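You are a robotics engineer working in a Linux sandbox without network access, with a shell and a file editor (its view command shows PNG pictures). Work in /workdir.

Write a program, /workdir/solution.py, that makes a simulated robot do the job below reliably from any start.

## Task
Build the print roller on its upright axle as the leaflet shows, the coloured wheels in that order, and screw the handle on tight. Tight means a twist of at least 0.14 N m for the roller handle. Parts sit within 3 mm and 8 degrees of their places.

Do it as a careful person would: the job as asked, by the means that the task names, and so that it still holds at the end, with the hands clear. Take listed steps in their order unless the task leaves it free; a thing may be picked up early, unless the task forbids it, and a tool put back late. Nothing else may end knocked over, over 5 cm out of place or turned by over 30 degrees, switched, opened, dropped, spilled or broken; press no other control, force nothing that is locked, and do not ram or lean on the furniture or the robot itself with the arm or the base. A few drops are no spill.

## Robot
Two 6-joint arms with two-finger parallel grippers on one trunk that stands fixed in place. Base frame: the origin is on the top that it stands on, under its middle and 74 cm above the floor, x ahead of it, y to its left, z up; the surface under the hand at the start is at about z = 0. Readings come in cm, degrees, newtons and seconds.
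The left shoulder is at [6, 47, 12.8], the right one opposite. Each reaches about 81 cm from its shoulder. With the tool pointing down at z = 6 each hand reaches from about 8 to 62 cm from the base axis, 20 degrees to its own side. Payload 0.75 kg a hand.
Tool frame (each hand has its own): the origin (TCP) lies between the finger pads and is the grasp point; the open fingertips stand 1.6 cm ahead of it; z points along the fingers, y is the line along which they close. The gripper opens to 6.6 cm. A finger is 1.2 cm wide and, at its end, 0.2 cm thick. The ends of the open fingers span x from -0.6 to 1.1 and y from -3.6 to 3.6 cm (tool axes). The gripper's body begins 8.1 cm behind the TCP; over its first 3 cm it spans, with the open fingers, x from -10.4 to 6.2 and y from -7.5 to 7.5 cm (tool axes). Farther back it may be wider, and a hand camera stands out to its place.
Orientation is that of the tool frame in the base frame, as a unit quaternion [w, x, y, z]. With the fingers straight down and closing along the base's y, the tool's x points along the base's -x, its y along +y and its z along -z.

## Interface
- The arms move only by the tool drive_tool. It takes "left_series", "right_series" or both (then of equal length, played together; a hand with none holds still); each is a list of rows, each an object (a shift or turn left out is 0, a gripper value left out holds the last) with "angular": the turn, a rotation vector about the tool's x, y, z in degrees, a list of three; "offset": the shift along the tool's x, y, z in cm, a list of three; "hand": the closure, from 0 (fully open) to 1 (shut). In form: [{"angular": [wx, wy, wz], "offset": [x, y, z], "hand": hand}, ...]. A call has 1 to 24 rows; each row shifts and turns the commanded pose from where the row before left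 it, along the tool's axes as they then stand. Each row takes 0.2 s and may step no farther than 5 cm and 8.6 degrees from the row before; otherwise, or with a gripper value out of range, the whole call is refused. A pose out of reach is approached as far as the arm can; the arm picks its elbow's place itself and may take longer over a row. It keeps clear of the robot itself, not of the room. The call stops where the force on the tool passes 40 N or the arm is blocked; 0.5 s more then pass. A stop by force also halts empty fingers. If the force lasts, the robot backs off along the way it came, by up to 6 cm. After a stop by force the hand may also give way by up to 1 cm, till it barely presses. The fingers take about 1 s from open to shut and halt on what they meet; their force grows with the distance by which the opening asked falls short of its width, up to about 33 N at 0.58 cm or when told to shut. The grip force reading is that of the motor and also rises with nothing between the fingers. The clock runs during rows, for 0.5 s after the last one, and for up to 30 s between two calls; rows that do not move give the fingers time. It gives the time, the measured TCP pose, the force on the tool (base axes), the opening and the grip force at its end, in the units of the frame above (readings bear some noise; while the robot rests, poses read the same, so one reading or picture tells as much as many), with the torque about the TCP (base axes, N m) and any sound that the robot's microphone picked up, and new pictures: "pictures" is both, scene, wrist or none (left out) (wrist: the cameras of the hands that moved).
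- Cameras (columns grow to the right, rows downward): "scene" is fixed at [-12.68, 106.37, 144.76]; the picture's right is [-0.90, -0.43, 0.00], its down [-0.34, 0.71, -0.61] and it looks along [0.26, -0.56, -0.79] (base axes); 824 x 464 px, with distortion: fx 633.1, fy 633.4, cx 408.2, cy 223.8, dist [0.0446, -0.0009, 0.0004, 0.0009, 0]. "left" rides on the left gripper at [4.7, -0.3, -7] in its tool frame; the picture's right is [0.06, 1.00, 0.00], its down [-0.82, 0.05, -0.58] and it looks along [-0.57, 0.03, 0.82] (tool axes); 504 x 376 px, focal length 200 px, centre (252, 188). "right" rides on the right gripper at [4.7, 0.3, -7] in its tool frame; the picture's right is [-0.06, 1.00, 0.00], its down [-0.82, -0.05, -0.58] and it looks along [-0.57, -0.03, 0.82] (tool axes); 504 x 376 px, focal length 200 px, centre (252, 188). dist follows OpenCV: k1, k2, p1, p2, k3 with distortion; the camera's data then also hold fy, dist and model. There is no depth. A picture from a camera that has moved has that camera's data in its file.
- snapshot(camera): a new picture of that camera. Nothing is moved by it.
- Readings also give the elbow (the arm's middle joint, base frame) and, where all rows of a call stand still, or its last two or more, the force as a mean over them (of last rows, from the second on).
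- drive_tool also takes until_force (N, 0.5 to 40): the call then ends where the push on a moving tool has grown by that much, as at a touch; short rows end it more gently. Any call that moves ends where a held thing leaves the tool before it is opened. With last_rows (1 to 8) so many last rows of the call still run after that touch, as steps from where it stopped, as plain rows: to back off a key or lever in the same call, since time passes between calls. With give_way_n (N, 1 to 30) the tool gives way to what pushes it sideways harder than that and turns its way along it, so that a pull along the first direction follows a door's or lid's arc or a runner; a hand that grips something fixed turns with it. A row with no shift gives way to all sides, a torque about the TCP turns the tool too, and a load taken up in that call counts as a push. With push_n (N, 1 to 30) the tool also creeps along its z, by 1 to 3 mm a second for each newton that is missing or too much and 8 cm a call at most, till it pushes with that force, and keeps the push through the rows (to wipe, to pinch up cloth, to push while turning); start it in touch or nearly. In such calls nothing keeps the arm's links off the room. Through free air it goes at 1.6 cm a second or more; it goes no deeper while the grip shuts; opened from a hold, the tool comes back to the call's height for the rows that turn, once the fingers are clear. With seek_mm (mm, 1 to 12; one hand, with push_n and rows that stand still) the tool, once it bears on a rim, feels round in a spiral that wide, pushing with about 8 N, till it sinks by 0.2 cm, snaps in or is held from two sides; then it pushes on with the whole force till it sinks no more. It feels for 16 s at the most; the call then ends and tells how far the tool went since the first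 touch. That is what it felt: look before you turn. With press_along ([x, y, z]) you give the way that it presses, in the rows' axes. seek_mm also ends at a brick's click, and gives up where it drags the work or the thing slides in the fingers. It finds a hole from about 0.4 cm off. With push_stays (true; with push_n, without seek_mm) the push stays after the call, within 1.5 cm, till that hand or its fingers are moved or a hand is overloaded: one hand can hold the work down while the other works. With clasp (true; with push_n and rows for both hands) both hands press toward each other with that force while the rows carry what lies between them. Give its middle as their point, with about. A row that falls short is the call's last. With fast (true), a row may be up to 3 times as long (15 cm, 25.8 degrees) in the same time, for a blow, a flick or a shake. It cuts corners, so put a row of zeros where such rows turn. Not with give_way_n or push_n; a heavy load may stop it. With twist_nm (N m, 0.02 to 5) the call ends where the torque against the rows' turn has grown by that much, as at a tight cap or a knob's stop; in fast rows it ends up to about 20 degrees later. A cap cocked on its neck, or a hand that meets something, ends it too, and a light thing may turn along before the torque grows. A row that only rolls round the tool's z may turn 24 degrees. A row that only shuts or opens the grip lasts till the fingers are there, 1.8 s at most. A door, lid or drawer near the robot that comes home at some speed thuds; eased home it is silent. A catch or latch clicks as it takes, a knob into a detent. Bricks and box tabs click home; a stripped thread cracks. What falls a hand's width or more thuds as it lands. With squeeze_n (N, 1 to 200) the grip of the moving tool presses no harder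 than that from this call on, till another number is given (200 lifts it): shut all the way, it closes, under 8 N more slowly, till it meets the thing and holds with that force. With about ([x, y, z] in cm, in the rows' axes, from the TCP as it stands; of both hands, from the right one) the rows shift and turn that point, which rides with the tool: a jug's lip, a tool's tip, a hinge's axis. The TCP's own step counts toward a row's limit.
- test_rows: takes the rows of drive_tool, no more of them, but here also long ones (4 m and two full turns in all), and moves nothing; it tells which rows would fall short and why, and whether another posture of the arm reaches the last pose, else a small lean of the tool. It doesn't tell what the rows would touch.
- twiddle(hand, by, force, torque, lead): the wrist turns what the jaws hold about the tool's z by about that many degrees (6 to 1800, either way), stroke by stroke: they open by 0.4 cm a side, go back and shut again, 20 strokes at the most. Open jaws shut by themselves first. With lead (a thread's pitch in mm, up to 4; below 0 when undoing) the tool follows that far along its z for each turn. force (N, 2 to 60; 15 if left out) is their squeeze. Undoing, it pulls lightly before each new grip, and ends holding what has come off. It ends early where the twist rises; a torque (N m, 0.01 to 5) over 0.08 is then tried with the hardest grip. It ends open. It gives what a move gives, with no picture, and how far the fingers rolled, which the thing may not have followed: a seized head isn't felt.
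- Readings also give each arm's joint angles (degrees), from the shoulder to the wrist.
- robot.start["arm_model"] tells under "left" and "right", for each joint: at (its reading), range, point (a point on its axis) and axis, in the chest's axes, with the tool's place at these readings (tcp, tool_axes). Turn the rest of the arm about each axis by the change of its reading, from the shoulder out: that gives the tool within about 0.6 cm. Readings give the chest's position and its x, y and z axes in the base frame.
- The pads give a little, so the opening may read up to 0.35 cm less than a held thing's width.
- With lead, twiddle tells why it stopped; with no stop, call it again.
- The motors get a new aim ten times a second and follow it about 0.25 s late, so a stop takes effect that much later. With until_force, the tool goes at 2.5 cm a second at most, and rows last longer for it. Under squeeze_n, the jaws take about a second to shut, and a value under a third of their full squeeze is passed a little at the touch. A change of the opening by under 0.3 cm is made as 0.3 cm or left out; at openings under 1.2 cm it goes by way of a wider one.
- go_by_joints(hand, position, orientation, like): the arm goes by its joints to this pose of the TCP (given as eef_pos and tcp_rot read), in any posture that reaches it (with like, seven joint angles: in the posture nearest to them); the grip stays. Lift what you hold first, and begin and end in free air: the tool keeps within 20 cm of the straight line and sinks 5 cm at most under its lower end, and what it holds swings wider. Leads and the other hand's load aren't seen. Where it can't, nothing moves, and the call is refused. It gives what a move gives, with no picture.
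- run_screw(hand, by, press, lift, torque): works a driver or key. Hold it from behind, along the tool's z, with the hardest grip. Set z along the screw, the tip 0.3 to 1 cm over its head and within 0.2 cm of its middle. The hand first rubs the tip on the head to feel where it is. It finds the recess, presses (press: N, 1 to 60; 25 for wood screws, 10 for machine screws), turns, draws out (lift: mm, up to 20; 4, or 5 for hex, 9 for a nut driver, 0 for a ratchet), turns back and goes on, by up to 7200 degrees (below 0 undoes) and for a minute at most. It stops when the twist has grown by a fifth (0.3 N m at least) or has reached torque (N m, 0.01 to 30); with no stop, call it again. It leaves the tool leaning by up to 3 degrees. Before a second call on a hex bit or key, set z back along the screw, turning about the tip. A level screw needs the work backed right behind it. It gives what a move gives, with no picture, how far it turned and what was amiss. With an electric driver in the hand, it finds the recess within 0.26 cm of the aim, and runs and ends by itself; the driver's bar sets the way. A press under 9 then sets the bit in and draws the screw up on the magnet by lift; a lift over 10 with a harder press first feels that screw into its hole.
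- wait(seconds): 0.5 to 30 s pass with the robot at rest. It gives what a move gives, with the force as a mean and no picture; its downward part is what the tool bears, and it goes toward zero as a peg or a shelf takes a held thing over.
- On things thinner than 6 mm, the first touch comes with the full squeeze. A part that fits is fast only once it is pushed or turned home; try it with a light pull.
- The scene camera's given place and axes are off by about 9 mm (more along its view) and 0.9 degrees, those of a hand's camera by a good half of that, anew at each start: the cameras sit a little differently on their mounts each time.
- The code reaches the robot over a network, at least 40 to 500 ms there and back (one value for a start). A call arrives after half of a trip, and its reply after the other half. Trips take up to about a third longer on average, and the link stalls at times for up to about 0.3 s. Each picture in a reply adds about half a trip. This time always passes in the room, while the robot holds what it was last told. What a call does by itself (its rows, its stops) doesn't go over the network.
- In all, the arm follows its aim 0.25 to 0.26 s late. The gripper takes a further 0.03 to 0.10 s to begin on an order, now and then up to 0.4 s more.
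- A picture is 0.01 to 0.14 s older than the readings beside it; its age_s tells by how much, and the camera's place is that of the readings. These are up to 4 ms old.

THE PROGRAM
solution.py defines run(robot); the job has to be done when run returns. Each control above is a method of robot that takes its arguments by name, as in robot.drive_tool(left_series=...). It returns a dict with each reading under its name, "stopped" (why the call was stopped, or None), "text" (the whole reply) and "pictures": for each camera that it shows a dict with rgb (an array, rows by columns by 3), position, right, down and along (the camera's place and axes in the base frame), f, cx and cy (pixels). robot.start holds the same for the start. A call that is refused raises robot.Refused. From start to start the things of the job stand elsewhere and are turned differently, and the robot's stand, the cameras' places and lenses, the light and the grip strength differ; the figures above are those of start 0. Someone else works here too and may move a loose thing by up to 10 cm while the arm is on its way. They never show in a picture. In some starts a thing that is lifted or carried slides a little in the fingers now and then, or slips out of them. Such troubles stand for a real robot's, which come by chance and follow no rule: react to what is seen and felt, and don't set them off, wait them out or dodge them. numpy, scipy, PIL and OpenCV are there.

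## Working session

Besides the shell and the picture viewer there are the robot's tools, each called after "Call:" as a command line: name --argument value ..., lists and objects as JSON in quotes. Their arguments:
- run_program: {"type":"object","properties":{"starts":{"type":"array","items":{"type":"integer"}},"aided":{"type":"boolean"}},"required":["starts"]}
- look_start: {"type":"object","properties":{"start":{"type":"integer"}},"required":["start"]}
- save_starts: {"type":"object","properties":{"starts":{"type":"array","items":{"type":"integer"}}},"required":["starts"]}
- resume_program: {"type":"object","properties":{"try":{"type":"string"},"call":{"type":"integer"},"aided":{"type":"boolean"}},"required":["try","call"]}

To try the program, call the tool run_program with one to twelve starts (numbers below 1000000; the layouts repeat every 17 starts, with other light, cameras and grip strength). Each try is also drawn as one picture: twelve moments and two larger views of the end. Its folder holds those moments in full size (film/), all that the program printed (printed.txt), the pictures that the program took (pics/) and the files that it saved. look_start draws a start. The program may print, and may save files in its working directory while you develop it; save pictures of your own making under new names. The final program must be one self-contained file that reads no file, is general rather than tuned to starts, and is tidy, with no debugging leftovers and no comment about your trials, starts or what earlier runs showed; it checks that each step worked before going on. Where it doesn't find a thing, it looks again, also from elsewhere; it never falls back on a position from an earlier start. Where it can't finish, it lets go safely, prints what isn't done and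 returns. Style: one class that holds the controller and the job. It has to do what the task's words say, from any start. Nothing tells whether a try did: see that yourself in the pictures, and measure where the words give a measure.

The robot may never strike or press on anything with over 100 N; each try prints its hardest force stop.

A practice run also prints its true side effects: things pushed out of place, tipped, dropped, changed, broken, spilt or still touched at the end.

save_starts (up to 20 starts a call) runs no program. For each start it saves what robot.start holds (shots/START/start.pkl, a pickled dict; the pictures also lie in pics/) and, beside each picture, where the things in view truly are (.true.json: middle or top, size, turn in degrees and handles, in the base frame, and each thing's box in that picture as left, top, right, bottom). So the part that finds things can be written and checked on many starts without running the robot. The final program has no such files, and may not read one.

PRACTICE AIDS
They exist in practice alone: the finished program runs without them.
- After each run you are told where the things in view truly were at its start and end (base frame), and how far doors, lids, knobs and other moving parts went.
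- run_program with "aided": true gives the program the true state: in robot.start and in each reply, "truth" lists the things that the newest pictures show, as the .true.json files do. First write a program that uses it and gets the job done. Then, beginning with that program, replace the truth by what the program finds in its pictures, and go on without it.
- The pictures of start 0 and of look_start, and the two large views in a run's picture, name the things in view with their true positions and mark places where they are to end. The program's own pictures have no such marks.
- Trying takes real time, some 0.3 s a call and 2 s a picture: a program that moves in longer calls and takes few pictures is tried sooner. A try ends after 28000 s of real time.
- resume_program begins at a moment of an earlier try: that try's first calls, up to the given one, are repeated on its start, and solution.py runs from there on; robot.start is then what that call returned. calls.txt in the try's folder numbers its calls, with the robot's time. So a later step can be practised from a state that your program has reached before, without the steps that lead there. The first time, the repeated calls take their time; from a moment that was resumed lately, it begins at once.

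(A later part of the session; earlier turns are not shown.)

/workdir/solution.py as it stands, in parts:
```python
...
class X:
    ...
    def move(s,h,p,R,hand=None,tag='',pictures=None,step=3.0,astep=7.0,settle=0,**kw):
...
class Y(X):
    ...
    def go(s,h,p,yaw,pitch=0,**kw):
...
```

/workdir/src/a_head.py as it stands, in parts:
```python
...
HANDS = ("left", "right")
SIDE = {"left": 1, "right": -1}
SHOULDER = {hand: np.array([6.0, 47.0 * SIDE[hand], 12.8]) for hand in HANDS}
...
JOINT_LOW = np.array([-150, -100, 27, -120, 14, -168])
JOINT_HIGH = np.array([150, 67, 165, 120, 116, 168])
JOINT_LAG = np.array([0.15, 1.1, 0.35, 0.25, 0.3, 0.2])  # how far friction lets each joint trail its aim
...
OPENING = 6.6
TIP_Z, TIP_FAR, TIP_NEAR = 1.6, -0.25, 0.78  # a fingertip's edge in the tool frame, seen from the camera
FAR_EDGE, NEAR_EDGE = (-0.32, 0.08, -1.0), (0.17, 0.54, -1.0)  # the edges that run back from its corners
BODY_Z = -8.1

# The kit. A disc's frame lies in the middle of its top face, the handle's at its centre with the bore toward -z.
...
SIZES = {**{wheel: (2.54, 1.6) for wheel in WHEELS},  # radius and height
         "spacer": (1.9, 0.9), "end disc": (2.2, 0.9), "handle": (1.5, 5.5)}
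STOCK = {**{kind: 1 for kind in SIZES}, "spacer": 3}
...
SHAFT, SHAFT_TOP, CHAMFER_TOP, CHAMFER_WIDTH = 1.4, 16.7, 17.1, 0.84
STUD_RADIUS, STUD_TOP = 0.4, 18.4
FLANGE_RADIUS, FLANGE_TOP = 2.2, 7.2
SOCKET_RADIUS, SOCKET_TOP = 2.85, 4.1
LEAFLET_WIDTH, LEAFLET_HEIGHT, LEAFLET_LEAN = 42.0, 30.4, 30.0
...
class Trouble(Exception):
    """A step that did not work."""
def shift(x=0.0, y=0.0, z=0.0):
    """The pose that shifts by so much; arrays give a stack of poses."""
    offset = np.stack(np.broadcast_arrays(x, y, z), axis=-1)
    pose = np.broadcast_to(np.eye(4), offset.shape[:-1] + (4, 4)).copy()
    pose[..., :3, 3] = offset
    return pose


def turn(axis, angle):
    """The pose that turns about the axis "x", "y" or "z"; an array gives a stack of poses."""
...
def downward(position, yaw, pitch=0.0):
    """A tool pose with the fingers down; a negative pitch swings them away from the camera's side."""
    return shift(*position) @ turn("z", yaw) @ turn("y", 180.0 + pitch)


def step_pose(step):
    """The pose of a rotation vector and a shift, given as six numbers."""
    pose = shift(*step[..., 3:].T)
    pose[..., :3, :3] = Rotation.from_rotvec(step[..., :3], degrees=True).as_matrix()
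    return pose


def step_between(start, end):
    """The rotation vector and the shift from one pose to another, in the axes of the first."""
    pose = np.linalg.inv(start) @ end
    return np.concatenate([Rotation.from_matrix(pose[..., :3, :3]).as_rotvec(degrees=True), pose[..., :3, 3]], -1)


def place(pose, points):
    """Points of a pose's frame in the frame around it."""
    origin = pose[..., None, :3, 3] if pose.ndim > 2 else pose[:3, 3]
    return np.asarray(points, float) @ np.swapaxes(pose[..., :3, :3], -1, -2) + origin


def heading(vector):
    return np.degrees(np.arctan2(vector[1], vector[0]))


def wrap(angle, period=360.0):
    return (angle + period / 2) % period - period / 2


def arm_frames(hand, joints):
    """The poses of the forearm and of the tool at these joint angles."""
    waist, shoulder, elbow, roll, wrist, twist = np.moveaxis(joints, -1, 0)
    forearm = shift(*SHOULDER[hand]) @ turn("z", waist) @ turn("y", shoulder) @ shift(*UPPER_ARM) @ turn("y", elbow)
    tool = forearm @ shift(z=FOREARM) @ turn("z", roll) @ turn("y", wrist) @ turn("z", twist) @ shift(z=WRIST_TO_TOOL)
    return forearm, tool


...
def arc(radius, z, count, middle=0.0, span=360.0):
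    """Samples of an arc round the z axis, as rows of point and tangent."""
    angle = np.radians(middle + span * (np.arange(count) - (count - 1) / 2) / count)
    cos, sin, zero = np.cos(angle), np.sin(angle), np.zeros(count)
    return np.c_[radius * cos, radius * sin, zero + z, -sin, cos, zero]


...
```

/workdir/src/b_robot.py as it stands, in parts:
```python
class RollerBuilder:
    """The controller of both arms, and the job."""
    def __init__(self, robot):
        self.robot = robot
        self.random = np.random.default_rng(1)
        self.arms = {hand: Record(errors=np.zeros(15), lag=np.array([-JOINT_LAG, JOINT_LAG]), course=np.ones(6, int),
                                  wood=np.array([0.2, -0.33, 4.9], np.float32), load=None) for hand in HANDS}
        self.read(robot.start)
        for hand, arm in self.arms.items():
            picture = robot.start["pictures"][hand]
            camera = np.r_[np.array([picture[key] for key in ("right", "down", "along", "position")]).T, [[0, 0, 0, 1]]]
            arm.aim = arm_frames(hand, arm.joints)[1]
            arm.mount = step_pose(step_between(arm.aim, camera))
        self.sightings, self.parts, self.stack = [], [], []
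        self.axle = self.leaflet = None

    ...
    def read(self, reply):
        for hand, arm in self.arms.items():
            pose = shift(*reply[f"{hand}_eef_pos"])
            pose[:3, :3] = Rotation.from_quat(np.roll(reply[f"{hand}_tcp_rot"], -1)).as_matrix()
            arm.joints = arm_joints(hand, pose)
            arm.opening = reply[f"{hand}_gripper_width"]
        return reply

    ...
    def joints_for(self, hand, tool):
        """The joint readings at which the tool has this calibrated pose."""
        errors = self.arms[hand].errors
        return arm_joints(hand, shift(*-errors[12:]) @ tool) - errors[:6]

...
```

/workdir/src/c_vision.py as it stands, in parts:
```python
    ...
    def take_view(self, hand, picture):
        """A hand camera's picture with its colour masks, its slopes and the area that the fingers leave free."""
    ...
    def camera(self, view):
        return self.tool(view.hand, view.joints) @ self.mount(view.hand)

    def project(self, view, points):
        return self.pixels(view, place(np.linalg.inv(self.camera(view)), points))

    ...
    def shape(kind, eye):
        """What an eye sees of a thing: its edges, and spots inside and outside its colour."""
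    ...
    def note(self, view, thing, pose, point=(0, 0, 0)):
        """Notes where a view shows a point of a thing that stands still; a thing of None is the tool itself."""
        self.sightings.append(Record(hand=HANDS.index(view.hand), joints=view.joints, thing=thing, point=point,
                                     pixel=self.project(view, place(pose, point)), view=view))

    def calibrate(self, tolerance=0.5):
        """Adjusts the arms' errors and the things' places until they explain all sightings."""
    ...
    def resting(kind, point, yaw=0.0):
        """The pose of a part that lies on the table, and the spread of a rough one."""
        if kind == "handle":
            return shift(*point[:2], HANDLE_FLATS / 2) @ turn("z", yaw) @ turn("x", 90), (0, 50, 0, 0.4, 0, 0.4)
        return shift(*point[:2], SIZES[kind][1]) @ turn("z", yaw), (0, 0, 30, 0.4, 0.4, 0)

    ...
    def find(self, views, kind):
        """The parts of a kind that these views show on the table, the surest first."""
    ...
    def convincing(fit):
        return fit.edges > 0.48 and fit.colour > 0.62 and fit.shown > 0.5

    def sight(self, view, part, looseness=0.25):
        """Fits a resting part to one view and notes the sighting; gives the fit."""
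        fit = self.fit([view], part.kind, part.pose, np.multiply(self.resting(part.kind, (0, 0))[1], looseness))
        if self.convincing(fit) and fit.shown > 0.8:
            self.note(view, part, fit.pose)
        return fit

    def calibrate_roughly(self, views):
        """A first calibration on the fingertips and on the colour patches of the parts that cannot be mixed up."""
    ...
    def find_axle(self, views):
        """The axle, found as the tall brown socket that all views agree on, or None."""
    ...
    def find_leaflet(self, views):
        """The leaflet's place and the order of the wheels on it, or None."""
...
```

View /tmp/a.png

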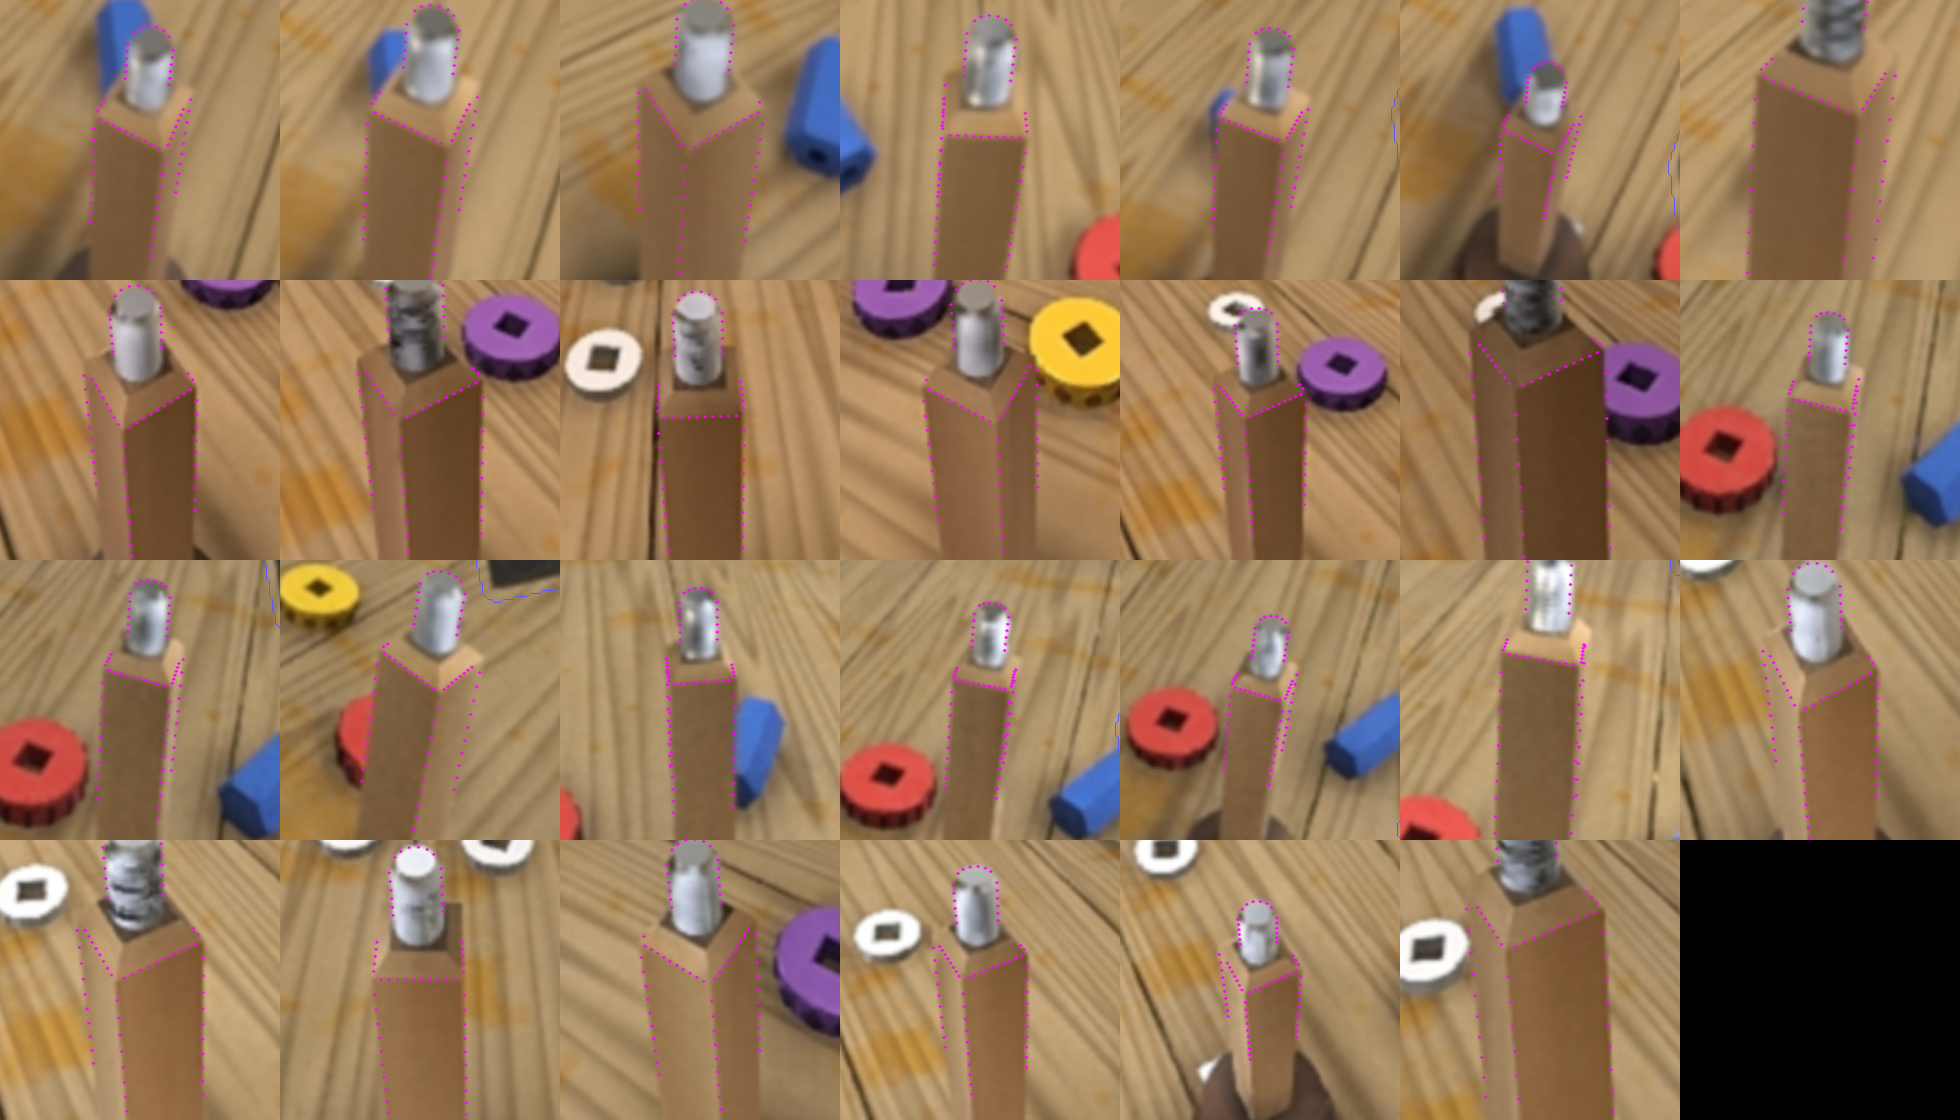

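```bash
cd /workdir; python3 - <<'E'
import pickle
for s in range(17):
    st=pickle.load(open(f'shots/{s}/start.pkl','rb')); print(s,st['left_eef_pos'],st['right_eef_pos'],st['left_tcp_rot'],st['right_tcp_rot'])
E
python3 - <<'E'
s=open('/workdir/src/a_head.py').read()
s=s.replace('''BODY_Z = -8.1
''','''FINGER_X = (TIP_FAR + TIP_NEAR) / 2
BODY_Z = -8.1
FINGER_BALLS = np.array([(0.25, 0.2, 1.2, 0.55), (0.25, 0.6, 0.0, 0.9), (0.25, 1.2, -1.8, 1.4), (0.2, 2.0, -4.8, 2.1)])
BODY_BALLS = np.array([(0, y, -10, 2.0) for y in (-6, -3, 3, 6)]  # centre and radius, in the tool frame
                      + [(x, y, -10, 2.0) for x in (-8.6, -5.5, -2.5) for y in (-1.2, 1.2)]
                      + [(4.6, y, -8.2, 2.0) for y in (-1, 1)] + [(2, 0, -12, 4), (0, 0, -16, 4), (0, 0, -20, 4.5)])
MAST = [(0, 0, 7.0, 5.0), (0, 0, 4.0, 150.0)]  # posts: x, y, radius and top
PARKED = (26, 44, 26, 0, -10)  # x, y, z, yaw and pitch of the left hand; the right one is its mirror image
LOOKOUTS = ((24, 40, 26, 10, -5), (38, 28, 26, 100, -8), (30, 20, 26, 10, -24), (21, 26, 26, -45, -25),
            (37, 31, 25, -90, -12), (35, 15, 26, -140, -5), (31, 36, 27, -178, -3))
''')
open('/workdir/src/a_head.py','w').write(s)
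E
cat >> src/b_robot.py <<'E'

    def rows(self, hand, aims):
        """The rows that take the hand's aim through these poses, with long steps split."""
        poses = [self.arms[hand].aim]
        for aim in aims:
            step = step_between(poses[-1], aim)
            pieces = int(max(np.linalg.norm(step[:3]) / 8.4, np.linalg.norm(step[3:]) / 4.9)) + 1
            poses += list(poses[-1] @ step_pose(np.linspace(0, 1, pieces + 1)[1:, None] * step))
        steps = step_between(np.array(poses[:-1]), np.array(poses[1:]))
        return [{"angular": step[:3].tolist(), "offset": step[3:].tolist()} for step in steps]

    def drive(self, hand, rows, look=False, **options):
        """Plays rows in as many calls as they need; gives the last reply."""
        for first in range(0, len(rows), 24):
            if look and first + 24 >= len(rows):
                options["pictures"] = "wrist"
            reply = self.read(self.robot.drive_tool(**{f"{hand}_series": rows[first:first + 24]}, **options))
            if reply["stopped"] or "out of reach" in reply["text"]:
                say("STOP", reply["text"])  #dbg
                self.lose_aim(hand)
                raise Trouble(f"the {hand} arm was stopped")
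        return reply

    def lose_aim(self, hand):
        """After a stop the robot keeps an aim of its own; it is guessed now, and again after the next long move."""
        arm = self.arms[hand]
        arm.aim = arm_frames(hand, arm.joints + arm.lag[arm.course, range(6)])[1]
        arm.aim_known = False

    def follow(self, hand, path, opening=None, look=False, free=True):
        """Follows a path of joint readings, aiming ahead of each joint by its lag; may give a view at the end."""
        arm = self.arms[hand]
        aims = []
        for change, joints in zip(np.diff([arm.joints, *path], axis=0), path):
            arm.course = np.where(abs(change) > 0.01, change > 0, arm.course)
            aims.append(joints + arm.lag[arm.course, range(6)])
        poses = arm_frames(hand, np.array(aims + aims[-1:]))[1]
        rows = self.rows(hand, poses)
        if opening is not None:
            rows[0]["hand"] = 1 - opening / OPENING
        arm.aim = poses[-1]
        reply = self.drive(hand, rows, look)
        say("   follow", hand, len(rows), "t", reply["time_s"], "miss", arm.joints - path[-1], "xyz", self.tool(hand)[:3, 3] - self.tool(hand, path[-1])[:3, 3], "F", reply[hand + "_force"], "w", arm.opening, "course", arm.course)  #dbg
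        if free and arm.aim_known:
            arm.lag[arm.course, range(6)] += 0.7 * np.clip(path[-1] - arm.joints, -0.6, 0.6)
            middle = np.clip(arm.lag.mean(axis=0), -1.5, 1.5)
            half = np.clip(np.diff(arm.lag, axis=0)[0] / 2, 0, 2 * JOINT_LAG + 0.3)
            arm.lag = np.array([middle - half, middle + half])
        return self.take_view(hand, reply["pictures"][hand]) if look else None

    @staticmethod
    def eased(length):
        """Shares of a way for rows of a mean length of one, slow at both ends."""
        count = int(length) + 1
        return (1 - np.cos(np.pi * np.arange(1, count + 1) / count)) / 2

    def glide(self, hand, goal, pace=1.2, **options):
        """Moves the tool straight to a pose, by about so many cm a row."""
        start = self.tool(hand)
        step = step_between(start, goal)
        shares = self.eased(max(np.linalg.norm(step[:3]) / 4, np.linalg.norm(step[3:])) / pace)
        path = self.joints_for(hand, start @ step_pose(shares[:, None] * step))
        if self.joint_margin(path[-1]) < -5 or np.abs(np.diff([self.arms[hand].joints, *path], axis=0)).max() > 30:
            raise Trouble(f"the {hand} arm cannot go straight there")
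        return self.follow(hand, path, **options)

    def miss(self, hand, goal, point=(0, 0, 0)):
        """How far a point of the tool frame is from where it would be with the tool at the goal."""
        return place(self.tool(hand), point) - place(goal, point)

    def settle(self, hand, goal, tolerance=0.1, point=(0, 0, 1), tries=6):
        """Nudges the tool in free air until friction leaves it close enough to the goal."""
        arm, joints = self.arms[hand], self.joints_for(hand, goal)
        for _ in range(tries):
            if np.linalg.norm(self.miss(hand, goal, point)) < tolerance and np.abs(joints - arm.joints).max() < 0.8:
                break
            self.follow(hand, [np.where(abs(joints - arm.joints) > 0.05, joints, arm.joints)])

    def grip(self, hand, opening, **options):
        """Moves the fingers alone."""
        return self.drive(hand, [{"hand": 1 - opening / OPENING}, {}], **options)

    def look(self, hand):
        self.drive(hand, [{}])
        return self.take_view(hand, self.robot.snapshot(camera=hand)["pictures"][hand])

    # ---- Keeping clear ----

    @staticmethod
    def joint_margin(joints):
        return np.minimum(joints - JOINT_LOW, JOINT_HIGH - joints).min(axis=-1)

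    def posts(self, *ignored):
        """The things on the table as upright posts; until the axle is found, one low post covers the whole table."""
        if self.axle is None:
            return np.array(MAST + [(0, 0, 200, STUD_TOP + 1)])
        posts = list(MAST)
        if not any(thing is self.axle for thing in ignored):
            posts += [(*self.axle.pose[:2, 3], radius, top) for radius, top
                      in ((SOCKET_RADIUS, self.stack_top()), (1.0, STUD_TOP), (5.5, 0.6))]
        for part in self.parts:
            if not any(thing is part for thing in ignored):
                radius, height = SIZES[part.kind]
                ends = place(part.pose, [(0, 0, -1.4), (0, 0, 1.4)] if part.kind == "handle" else [(0, 0, -1.4)])
                posts += [(x, y, radius + 0.2, z + 1.4) for x, y, z in ends]
        return np.array(posts)

    def room_at(self, points, posts):
        """The distance from points to the nearest post or to the leaflet."""
        aside = np.linalg.norm(points[..., None, :2] - posts[:, :2], axis=-1) - posts[:, 2]
        above = points[..., None, 2] - posts[:, 3]
        room = np.where((aside > 0) & (above > 0), np.hypot(aside, above), np.maximum(aside, above)).min(axis=-1)
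        if self.leaflet:
            x, y, z = np.moveaxis(place(np.linalg.inv(self.leaflet.pose), points), -1, 0)
            sin, cos = np.sin(np.radians(LEAFLET_LEAN)), np.cos(np.radians(LEAFLET_LEAN))
            outside = np.max([abs(x) - LEAFLET_WIDTH / 2, z * sin - y * cos, z - LEAFLET_HEIGHT * cos], axis=0)
            room = np.minimum(room, outside - 0.5)
        return room

    def clearance(self, hand, joints, opening, posts, load=None):
        """The least gap between the arm, with what it holds, and the things around it, at each set of joints."""
        fingers = FINGER_BALLS + (0, opening / 2, 0, 0)
        balls = np.r_[BODY_BALLS, fingers, fingers * (1, -1, 1, 1)]
        if load:
            radius, height = SIZES[load.kind]
            if load.kind == "handle":
                middles, size = [(0, 0, z) for z in (-1.5, 0, 1.5)], radius
            else:
                middles, size = arc(radius - height / 2, -height / 2, 10)[:, :3], height / 2
            balls = np.r_[balls, np.c_[place(load.grip, middles), np.full(len(middles), size)]]
        forearm = place(arm_frames(hand, joints)[0], [(0, 0, z) for z in (0, 8, 16, 24)])
        points = np.concatenate([forearm, place(self.tool(hand, joints), balls[:, :3])], axis=-2)
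        radii = np.r_[np.full(4, 4.5), balls[:, 3]]
        over_table = (points[..., 2] - radii)[..., :4 + len(BODY_BALLS)].min(axis=-1)
        return np.minimum((self.room_at(points, posts) - radii).min(axis=-1), over_table)

    def strain(self, hand, tools, opening, posts):
        """A cost for each tool pose that grows near joint limits and obstacles, and is endless at them."""
        joints = self.joints_for(hand, tools)
        margin, gap = self.joint_margin(joints), self.clearance(hand, joints, opening, posts)
        cost = np.maximum(0, 1 - margin / 14) ** 2 + np.maximum(0, 1.2 - gap / 2) ** 2 + (joints[..., 3] / 90) ** 2
        return np.where((margin > 0) & (gap > 0.15), cost, np.inf)

    def route(self, hand, goal, opening, then=()):
        """A clear path of joints to a tool pose, from which the poses after it are in reach; or None."""
        arm, posts = self.arms[hand], np.r_[self.posts(), [(0, 0, 200, 2.0)]]
        ends = np.array([arm.joints, self.joints_for(hand, goal)])
        wanted = min(2.0, self.clearance(hand, ends, opening, posts, arm.load).min() - 0.2)
        detours = []
        for tool in self.tool(hand, ends):
            inward = np.r_[SHOULDER[hand][:2] - tool[:2, 3], 0] / np.linalg.norm(SHOULDER[hand][:2] - tool[:2, 3])
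            moves = [pull * inward + (0, 0, max(0, height - tool[2, 3]))
                     for height, pull in ((14, 0), (24, 0), (24, 7), (28, 0), (28, 14), (24, -7))]
            vias = self.joints_for(hand, shift(*np.transpose(moves)) @ tool)
            detours.append([[]] + [[via] for via in vias if self.joint_margin(via) > 0])
        paths = []
        for first, last in product(*detours):
            corners = np.array([ends[0], *first, *last, ends[1]])
            lengths = np.linalg.norm(np.diff(corners, axis=0) / (3.0, 3.0, 4.0, 6.0, 6.0, 6.0), axis=1) + 1e-6
            marks = np.r_[0, np.cumsum(lengths)]
            paths.append(np.transpose([np.interp(self.eased(marks[-1] + 1) * marks[-1], marks, q) for q in corners.T]))
        clear = (path for path in sorted(paths, key=len)
                 if self.clearance(hand, path, opening, posts, arm.load).min() > wanted)
        for path, _ in zip(clear, range(4)):
            if self.in_reach(hand, [*path[::-len(path) // 16][::-1], *(self.joints_for(hand, pose) for pose in then)]):
                return path
        return None

    def in_reach(self, hand, path):
        """Whether the robot would take the arm through these joints without meeting itself."""
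        poses = np.array([self.arms[hand].aim, *arm_frames(hand, np.array(path))[1]])
        rows = [{"angular": step[:3].tolist(), "offset": step[3:].tolist()}
                for step in step_between(poses[:-1], poses[1:])]
        text = self.robot.test_rows(**{f"{hand}_series": rows})["text"]
        if "fall short" in text: say("TEST", text)  #dbg
        return "fall short" not in text

    def travel(self, hand, goal, opening=None, look=False, path=None):
        """Takes the hand to a pose round whatever is in the way, with the other arm parked."""
        arm = self.arms[hand]
        self.park(HANDS[hand == "left"])
        if path is None:
            path = self.route(hand, goal, max(arm.opening, opening or 0))
        if path is None:
            raise Trouble(f"the {hand} arm finds no clear way")
        arm.parked = False
        view = self.follow(hand, path, opening, look)
        if not arm.aim_known and len(path) > 5:
            self.lose_aim(hand)
            arm.aim_known = True
        return view

    @staticmethod
    def station(hand, x, y, z, yaw, pitch):
        """A pose that is given for the left hand, or its mirror image for the right one."""
        return downward((x, y * SIDE[hand], z), yaw * SIDE[hand], pitch)

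    def park(self, hand):
        arm = self.arms[hand]
        if not arm.parked:
            path = self.route(hand, self.station(hand, *PARKED), arm.opening)
            if path is None:
                raise Trouble(f"the {hand} arm finds no way back")
            self.follow(hand, path)
            arm.parked = True
E
sed -i 's/np.float32), load=None) for hand in HANDS}/np.float32), load=None, parked=False,\n                                  aim_known=True) for hand in HANDS}/' src/b_robot.py
cat > src/d_job.py <<'E'

    # ---- Looking round ----

    def tour(self, hand, stations):
        """Views from those of the stations that the hand can get to."""
        views = []
        for station in stations:
            try:
                views.append(self.travel(hand, station, OPENING, look=True))
            except Trouble:
                say("station skipped", hand, station[:3, 3])  #dbg
                continue
        return views

    def look_round(self, offset=(0, 0, 0, 0, 0)):
        """Views of the whole table from both hands."""
        return [view for hand in HANDS
                for view in self.tour(hand, [self.station(hand, *np.add(spot, offset)) for spot in LOOKOUTS])]

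    def survey(self):
        """Finds the axle, the leaflet and the parts, and calibrates the arms on them."""
        views = []
        for offset in ((0, 0, 0, 0, 0), (-3, -4, 0, 22, -4), (3, 3, 0, -22, 0)):
            views += self.look_round(offset)
            self.calibrate_roughly(views)
            self.parts = [part for kind, count in STOCK.items() for part in self.find(views, kind)[:count]]
            for part in self.parts:
                for view in part.views[:9]:
                    self.sight(view, part)
            misses = self.calibrate()
            say("survey", len(self.parts), len(misses), np.percentile(misses, [50, 90, 100]), *[arm.errors for arm in self.arms.values()])  #dbg
            axle, self.leaflet = self.find_axle(views), self.find_leaflet(views)
            if axle and self.leaflet and len(self.parts) == sum(STOCK.values()):
                break
        if not axle or not self.leaflet:
            raise Trouble("the axle or the leaflet was not found")
        self.axle = axle
        say("axle", axle.pose[:2, 3], axle.fit.edges, axle.fit.colour, "leaflet", self.leaflet.pose[:2, 3], self.leaflet.fit.edges, self.leaflet.fit.colour, self.leaflet.votes.ravel())  #dbg

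    def axle_lookout(self, hand, swing, height=22.0):
        """A pose from which the hand's camera looks at the tip of the axle, swung round it by some degrees."""
        yaw = heading(self.axle.pose[:2, 3] - SHOULDER[hand][:2]) + swing
        tools = np.array([self.axle.pose[:3, 3] + 0 for _ in range(1)])
        pitches = np.arange(0, -50, -6)
        tools = np.array([downward(self.axle.pose[:3, 3] + (0, 0, height), yaw, pitch) @ shift(1.0) for pitch in pitches])
        return tools[np.argmin(self.strain(hand, tools, OPENING, self.posts()) + abs(pitches + 15) / 60)]

    def measure_axle(self):
        """Measures the place of the axle's tip and the turn of its square from close by."""
        views = []
        for hand in reversed(HANDS):
            views += self.tour(hand, [self.axle_lookout(hand, swing) for swing in (-35, 0, 35)])
        fit = self.fit(views, "shaft", self.axle.pose, (0, 0, 30, 0.2, 0.2, 0), 1000) if len(views) > 1 else None
        if not fit or fit.edges < 0.36:
            raise Trouble("the tip of the axle could not be made out")
        self.axle.pose = fit.pose
        for view in views:
            self.note(view, self.axle, self.fit([view], "shaft", fit.pose, (0, 0, 0, 0.08, 0.08, 0)).pose,
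                      (0, 0, CHAMFER_TOP))
        misses = self.calibrate()
        turned = self.fit(views, "shaft", self.axle.pose, (0, 0, 4, 0.02, 0.02, 0))
        self.axle.pose = turned.pose
        say("shaft", fit.edges, turned.edges, self.axle.pose[:2, 3], wrap(heading(fit.pose[:, 0]), 90), wrap(heading(self.axle.pose[:, 0]), 90), misses[-len(views):])  #dbg

    def stack_top(self):
        return FLANGE_TOP + sum(SIZES[kind][1] for kind in self.stack)

    # ---- Taking parts ----

    @staticmethod
    def disc_grips(kind):
        """Poses of a disc in the tool frame, held by its rim with the fingertips just above its underside."""
        height, grips, costs = SIZES[kind][1], [], []
        for pitch, yaw in product((-4, -13, -22, -31, -40), range(0, 360, 10)):
            tilt = np.radians(-pitch)
            tip = height / 9 + (TIP_NEAR - FINGER_X) * np.sin(tilt)
            level = max(height / 2, tip + 0.25)
            pad = shift(FINGER_X, 0, TIP_Z - (level - tip) / np.cos(tilt))
            grips.append(pad @ np.linalg.inv(downward((0, 0, level - height), yaw, pitch)))
            costs.append((pitch / 35) ** 2)
        return np.array(grips), np.array(costs)

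    @staticmethod
    def opening_for(kind):
        return min(OPENING, 2 * SIZES[kind][0] + 1.7)

    def pick_costs(self, hand, part, grips):
        tools, opening = part.pose @ np.linalg.inv(grips), self.opening_for(part.kind)
        return np.max([self.strain(hand, shift(z=z) @ tools, opening, self.posts(part)) for z in (0, 3, 7)], axis=0)

    def threading_costs(self, hand, kind, grips):
        """The cost of putting a disc on the axle, for each quarter turn of it and each grip."""
        levels = (STUD_TOP + 2.5, max(self.stack_top(), 9.5))
        seats = self.axle.pose @ turn("z", np.arange(4) * 90.0)[:, None] @ np.linalg.inv(grips)
        return np.max([self.strain(hand, shift(z=level + SIZES[kind][1]) @ seats, self.opening_for(kind),
                                   self.posts(self.axle)) for level in levels], axis=0)

    def choose(self, part, grips, costs_by_hand):
        """The cheapest hand and grip with a clear way to the part, and that way."""
        costs = np.array([costs_by_hand[hand] + self.pick_costs(hand, part, grips) for hand in HANDS])
        for _ in range(8):
            number, index = np.unravel_index(np.argmin(costs), costs.shape)
            if np.isinf(costs[number, index]):
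                break
            hand, tool = HANDS[number], part.pose @ np.linalg.inv(grips[index])
            self.park(HANDS[1 - number])
            path = self.route(hand, shift(z=7) @ tool, OPENING, then=[tool])
            if path is not None:
                say("choose", part.kind, part.pose[:2, 3], hand, "cost", costs[number, index], "joints", self.joints_for(hand, tool), "pitch", np.degrees(np.arcsin(tool[2, 0])))  #dbg
                return hand, grips[index], path
            costs[number, np.linalg.norm(step_between(grips[index], grips)[:, :3], axis=1) < 18] = np.inf
        return None

    def pick(self, part, hand, grip, path):
        """Looks at a part from just above, takes it and lifts it."""
        arm, opening = self.arms[hand], self.opening_for(part.kind)
        view = self.travel(hand, None, opening, look=True, path=path)
        fit = self.fit([view], part.kind, part.pose, np.multiply(self.resting(part.kind, (0, 0))[1], 0.4))
        moved = np.linalg.norm(fit.pose[:3, 3] - part.pose[:3, 3])
        say("before pick", fit.edges, fit.colour, fit.shown, "moved", step_between(part.pose, fit.pose)); show(self, view, [(part.kind, fit.pose)], "pre")  #dbg
        if not self.convincing(fit) or moved > 0.8:
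            self.parts.remove(part)
            raise Trouble(f"the {part.kind} is not where it was")
        if moved < 0.3:
            self.note(view, part, fit.pose)
            self.calibrate()
        pose = self.fit([view], part.kind, part.pose, np.multiply(self.resting(part.kind, (0, 0))[1], 0.4)).pose
        tool = pose @ np.linalg.inv(grip)
        self.glide(hand, shift(z=1.8) @ tool)
        self.glide(hand, shift(z=0.1) @ tool, 0.5)
        self.settle(hand, tool, 0.12, tries=3)
        self.grip(hand, 0)
        say("gripped", arm.opening, self.miss(hand, tool))  #dbg
        self.parts.remove(part)
        arm.load = Record(kind=part.kind, grip=np.linalg.inv(self.tool(hand)) @ pose)
        view = self.glide(hand, shift(z=7) @ tool, look=True)
        self.check_load(view)

    def check_load(self, view):
        """Measures how the part lies in the fingers."""
        load, tool = self.arms[view.hand].load, self.tool(view.hand, view.joints)
        fit = self.fit([view], load.kind, tool @ load.grip, (3, 3, 3, 0.15, 0.15, 0.15), 600)
        grip = np.linalg.inv(tool) @ fit.pose
        say("load", fit.edges, fit.colour, fit.shown, "change", step_between(load.grip, grip), "at", grip[:3, 3]); show(self, view, [(load.kind, fit.pose)], "load")  #dbg
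        load.grip = grip

    def thread(self, hand):
        """Brings the held disc over the axle, slides it down the square shaft and lets go."""
        arm = self.arms[hand]
        load, height = arm.load, SIZES[arm.load.kind][1]
        quarter = np.argmin(self.threading_costs(hand, load.kind, load.grip[None]))

        def tool_at(level, yaw=0.0):
            return self.axle.pose @ shift(z=level + height) @ turn("z", 90 * quarter + yaw) @ np.linalg.inv(load.grip)

        self.check_load(self.travel(hand, tool_at(STUD_TOP + 2.5), look=True))
        middle = load.grip[:3, 3]
        self.glide(hand, tool_at(STUD_TOP + 0.5), 0.6)
        self.settle(hand, tool_at(STUD_TOP + 0.5), 0.15, middle)
        self.glide(hand, tool_at(CHAMFER_TOP + 0.3), 0.3)
        self.settle(hand, tool_at(CHAMFER_TOP + 0.3), 0.1, middle, 3)
        show(self, self.look(hand), [(load.kind, self.tool(hand) @ load.grip), ("shaft", self.axle.pose)], "stud")  #dbg
        self.glide(hand, tool_at(SHAFT_TOP - 0.9), 0.25, free=False)
        show(self, self.look(hand), [(load.kind, self.tool(hand) @ load.grip), ("shaft", self.axle.pose)], "shaft")  #dbg
        stud = place(np.linalg.inv(tool_at(0)) @ self.axle.pose, (0, 0, STUD_TOP))
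        lowest = max(self.stack_top() + 0.2, (BODY_Z + 0.6 - stud[2]) / -tool_at(0)[2, 2])
        say("lowest", lowest, self.stack_top())  #dbg
        self.glide(hand, tool_at(lowest), 0.6, free=False)
        show(self, self.look(hand), [(load.kind, self.tool(hand) @ load.grip)], "low")  #dbg
        self.grip(hand, self.opening_for(load.kind))
        arm.load = None
        self.stack.append(load.kind)
        view = self.glide(hand, tool_at(STUD_TOP + 2.5), look=True)
        fit = self.fit([view], load.kind, self.axle.pose @ shift(z=self.stack_top()), (0, 0, 0, 0.05, 0.05, 0.4))
        say("seated", fit.edges, fit.colour, fit.pose[:3, 3], self.stack_top()); show(self, view, [(load.kind, fit.pose)], "seated")  #dbg

    def add_disc(self, kind):
        part = next(part for part in self.parts if part.kind == kind)
        grips, costs = self.disc_grips(kind)
        choice = self.choose(part, grips, {hand: costs + self.threading_costs(hand, kind, grips).min(axis=0)
                                           for hand in HANDS})
        self.pick(part, *choice)
        self.thread(choice[0])

    def build(self):
        self.survey()
        self.measure_axle()
        for wheel in self.leaflet.wheels:
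            self.add_disc(wheel)
            self.add_disc("end disc" if wheel == self.leaflet.wheels[-1] else "spacer")
        for hand in HANDS:
            self.park(hand)


def run(robot):
    RollerBuilder(robot).build()
E
cat > src/z_dev.py <<'E'


import pickle, traceback, time as _time
np.set_printoptions(precision=2, suppress=True, linewidth=250)
_out = None
_count = [0, 0]
def say(*a):
    global _out
    if _out is None: _out = open('out.txt', 'w')
    print('[%d]' % _count[1], *[round(float(x), 2) if isinstance(x, (float, np.floating)) else x for x in a], file=_out, flush=True)
def show(b, v, items, tag):
    scale = 2
    im = cv2.resize(np.clip(v.rgb, 0, 255).astype(np.uint8), None, fx=scale, fy=scale, interpolation=cv2.INTER_CUBIC)
    for kind, pose in items:
        sh = b.shape(kind, (np.linalg.inv(pose) @ b.camera(v))[:3, 3])
        for p in np.clip((b.project(v, place(pose, sh.edges[:, :3])) + .5) * scale - .5, -99, 9999):
            cv2.circle(im, tuple(np.int32(p * 16).tolist()), 18, (255, 0, 255), -1, cv2.LINE_AA, 4)
    _count[0] += 1
    cv2.imwrite('v%03d_%s.jpg' % (_count[0], tag), im[..., ::-1], [cv2.IMWRITE_JPEG_QUALITY, 88])
class _Tap:
    def __init__(s, robot):
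        s.r, s.start = robot, robot.start
        s.f = open('log.pkl', 'wb'); pickle.dump(dict(robot.start, call='start'), s.f)
    def __getattr__(s, name):
        def call(**k):
            _count[1] += 1
            o = getattr(s.r, name)(**k)
            pickle.dump(dict(o, call=name, args=k, n=_count[1]), s.f); s.f.flush()
            return o
        return call
def dump_state(b, name):
    parts = [Record(**{k: v for k, v in vars(p).items() if k != 'views'}) for p in b.parts]
    pickle.dump(dict(n=_count[1], arms=b.arms, parts=parts, stack=b.stack, axle=b.axle, leaflet=b.leaflet), open('state_%s.pkl' % name, 'wb'))
def run(robot):
    b = RollerBuilder(_Tap(robot))
    try:
        b.build()
    except Exception:
        say(traceback.format_exc()); print(traceback.format_exc()[-300:])
    dump_state(b, 'end')
    say('cpu', _time.process_time())
E
cat > dev/build.sh <<'E'
#!/bin/bash
# build.sh [extra]: dev build; build.sh final: clean build
cd /workdir
if [ "$1" = final ]; then cat src/[a-y]_*.py | grep -v '#dbg$' > solution.py; else cat src/[a-z]_*.py "$@" > solution.py; fi
python3 -m py_compile solution.py && wc -l solution.py
E
chmod +x dev/build.sh; dev/build.sh
```

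```text
0 [31.12, 27.98, 33.08] [28.75, -4.0, 27.22] [-0.004, 0.0, 1.0, 0.002] [-0.004, -0.001, 1.0, -0.006]
1 [26.18, 12.52, 31.35] [27.29, -9.78, 29.45] [-0.002, 0.0, 1.0, 0.004] [-0.003, -0.001, 1.0, -0.005]
2 [30.37, 18.24, 27.3] [33.47, -11.68, 27.2] [-0.004, 0.0, 1.0, 0.005] [-0.004, 0.0, 1.0, -0.005]
3 [33.19, 25.45, 27.39] [28.39, -5.89, 27.21] [-0.004, 0.001, 1.0, 0.004] [-0.003, -0.001, 1.0, -0.006]
4 [27.84, 8.29, 27.25] [32.01, -15.12, 27.34] [-0.003, 0.001, 1.0, 0.005] [-0.004, 0.0, 1.0, -0.005]
5 [31.5, 16.29, 27.35] [28.23, -6.71, 27.24] [-0.003, 0.0, 1.0, 0.004] [-0.003, -0.001, 1.0, -0.005]
6 [31.63, 15.99, 29.5] [27.95, -7.75, 27.28] [-0.001, 0.0, 1.0, 0.004] [-0.003, -0.001, 1.0, -0.005]
7 [32.04, 26.97, 30.43] [30.04, -46.97, 32.62] [-0.004, 0.0, 1.0, 0.003] [-0.004, -0.002, 1.0, 0.0]
8 [27.46, 9.39, 30.1] [32.21, -14.71, 27.35] [-0.003, 0.001, 1.0, 0.006] [-0.003, -0.001, 1.0, -0.004]
9 [29.41, 19.83, 30.85] [28.76, -4.06, 27.22] [-0.004, 0.0, 1.0, 0.004] [-0.004, -0.001, 1.0, -0.006]
10 [30.78, 17.61, 30.52] [33.62, -11.2, 27.18] [-0.003, 0.0, 1.0, 0.004] [-0.004, -0.001, 1.0, -0.006]
11 [30.08, 47.06, 31.4] [31.64, -27.43, 31.84] [-0.004, 0.0, 1.0, 0.0] [-0.004, -0.001, 1.0, -0.004]
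12 [39.65, 46.96, 26.94] [32.88, -25.91, 27.39] [-0.004, 0.0, 1.0, 0.001] [-0.004, 0.0, 1.0, -0.002]
13 [30.18, 18.64, 29.65] [28.62, -4.95, 27.18] [-0.004, 0.001, 1.0, 0.004] [-0.003, -0.001, 1.0, -0.007]
14 [28.91, 3.21, 27.23] [27.43, -31.63, 34.54] [-0.003, 0.001, 1.0, 0.005] [-0.003, 0.001, 1.0, -0.003]
15 [30.43, 18.22, 27.38] [27.82, -8.21, 27.33] [-0.003, 0.001, 1.0, 0.003] [-0.004, -0.001, 1.0, -0.005]
16 [33.68, 11.09, 27.27] [26.24, -12.39, 30.28] [-0.003, 0.001, 1.0, 0.005] [-0.002, -0.002, 1.0, -0.003]
978 solution.py
```

Call:
run_program --starts '[0]'

```text
start 0: the program ran to its end; ended at 357 s after 140 calls; force stops 0; side effects: none; picture: runs/005_start0/film.png
truly, at the start (base frame, cm): dot print wheel middle [44.9, 6.3, 0.8], turned 152.0 degrees; spacer middle [41.6, 25.5, 0.5], turned -69.0 degrees; leaf print wheel middle [29.6, 38.0, 0.8], turned -53.0 degrees; spacer middle [26.3, 17.6, 0.5], turned 174.0 degrees; bar print wheel middle [23.6, -2.3, 0.8], turned -66.0 degrees; spacer middle [26.6, 25.5, 0.5], turned -61.0 degrees; diamond print wheel middle [43.8, 16.3, 0.8], turned -66.0 degrees; end disc middle [17.7, -16.6, 0.5], turned 27.0 degrees; roller handle middle [36.9, -9.1, 1.3], turned -56.0 degrees; roller axle middle [31.0, 3.0, 9.6], turned -90.0 degrees; leaflet middle [66.2, 20.8, 13.3], turned -97.0 degrees
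truly, at the end (base frame, cm): dot print wheel middle [37.8, 10.6, 0.8], turned 152.0 degrees; spacer middle [41.6, 25.5, 0.5], turned -69.0 degrees; leaf print wheel middle [29.6, 38.0, 0.8], turned -53.0 degrees; bar print wheel middle [23.6, -2.3, 0.8], turned -66.0 degrees; spacer middle [26.6, 25.5, 0.5], turned -61.0 degrees; diamond print wheel middle [43.8, 16.3, 0.8], turned -66.0 degrees; end disc middle [17.7, -16.6, 0.5], turned 27.0 degrees; roller handle middle [36.9, -9.1, 1.3], turned -56.0 degrees; roller axle middle [31.0, 3.0, 9.6], turned -90.0 degrees; leaflet middle [66.2, 20.8, 13.3], turned -97.0 degrees
f.add_disc(wheel)
    ~~~~~~~~~~~~~^^^^^^^
  File "solution.py", line 923, in add_disc
    self.pick(part, *choice)
    ~~~~~~~~~^^^^^^^^^^^^^^^
  File "solution.py", line 864, in pick
    raise Trouble(f"the {part.kind} is not where it was")
<run_path>.Trouble: the yellow wheel is not where it was
```

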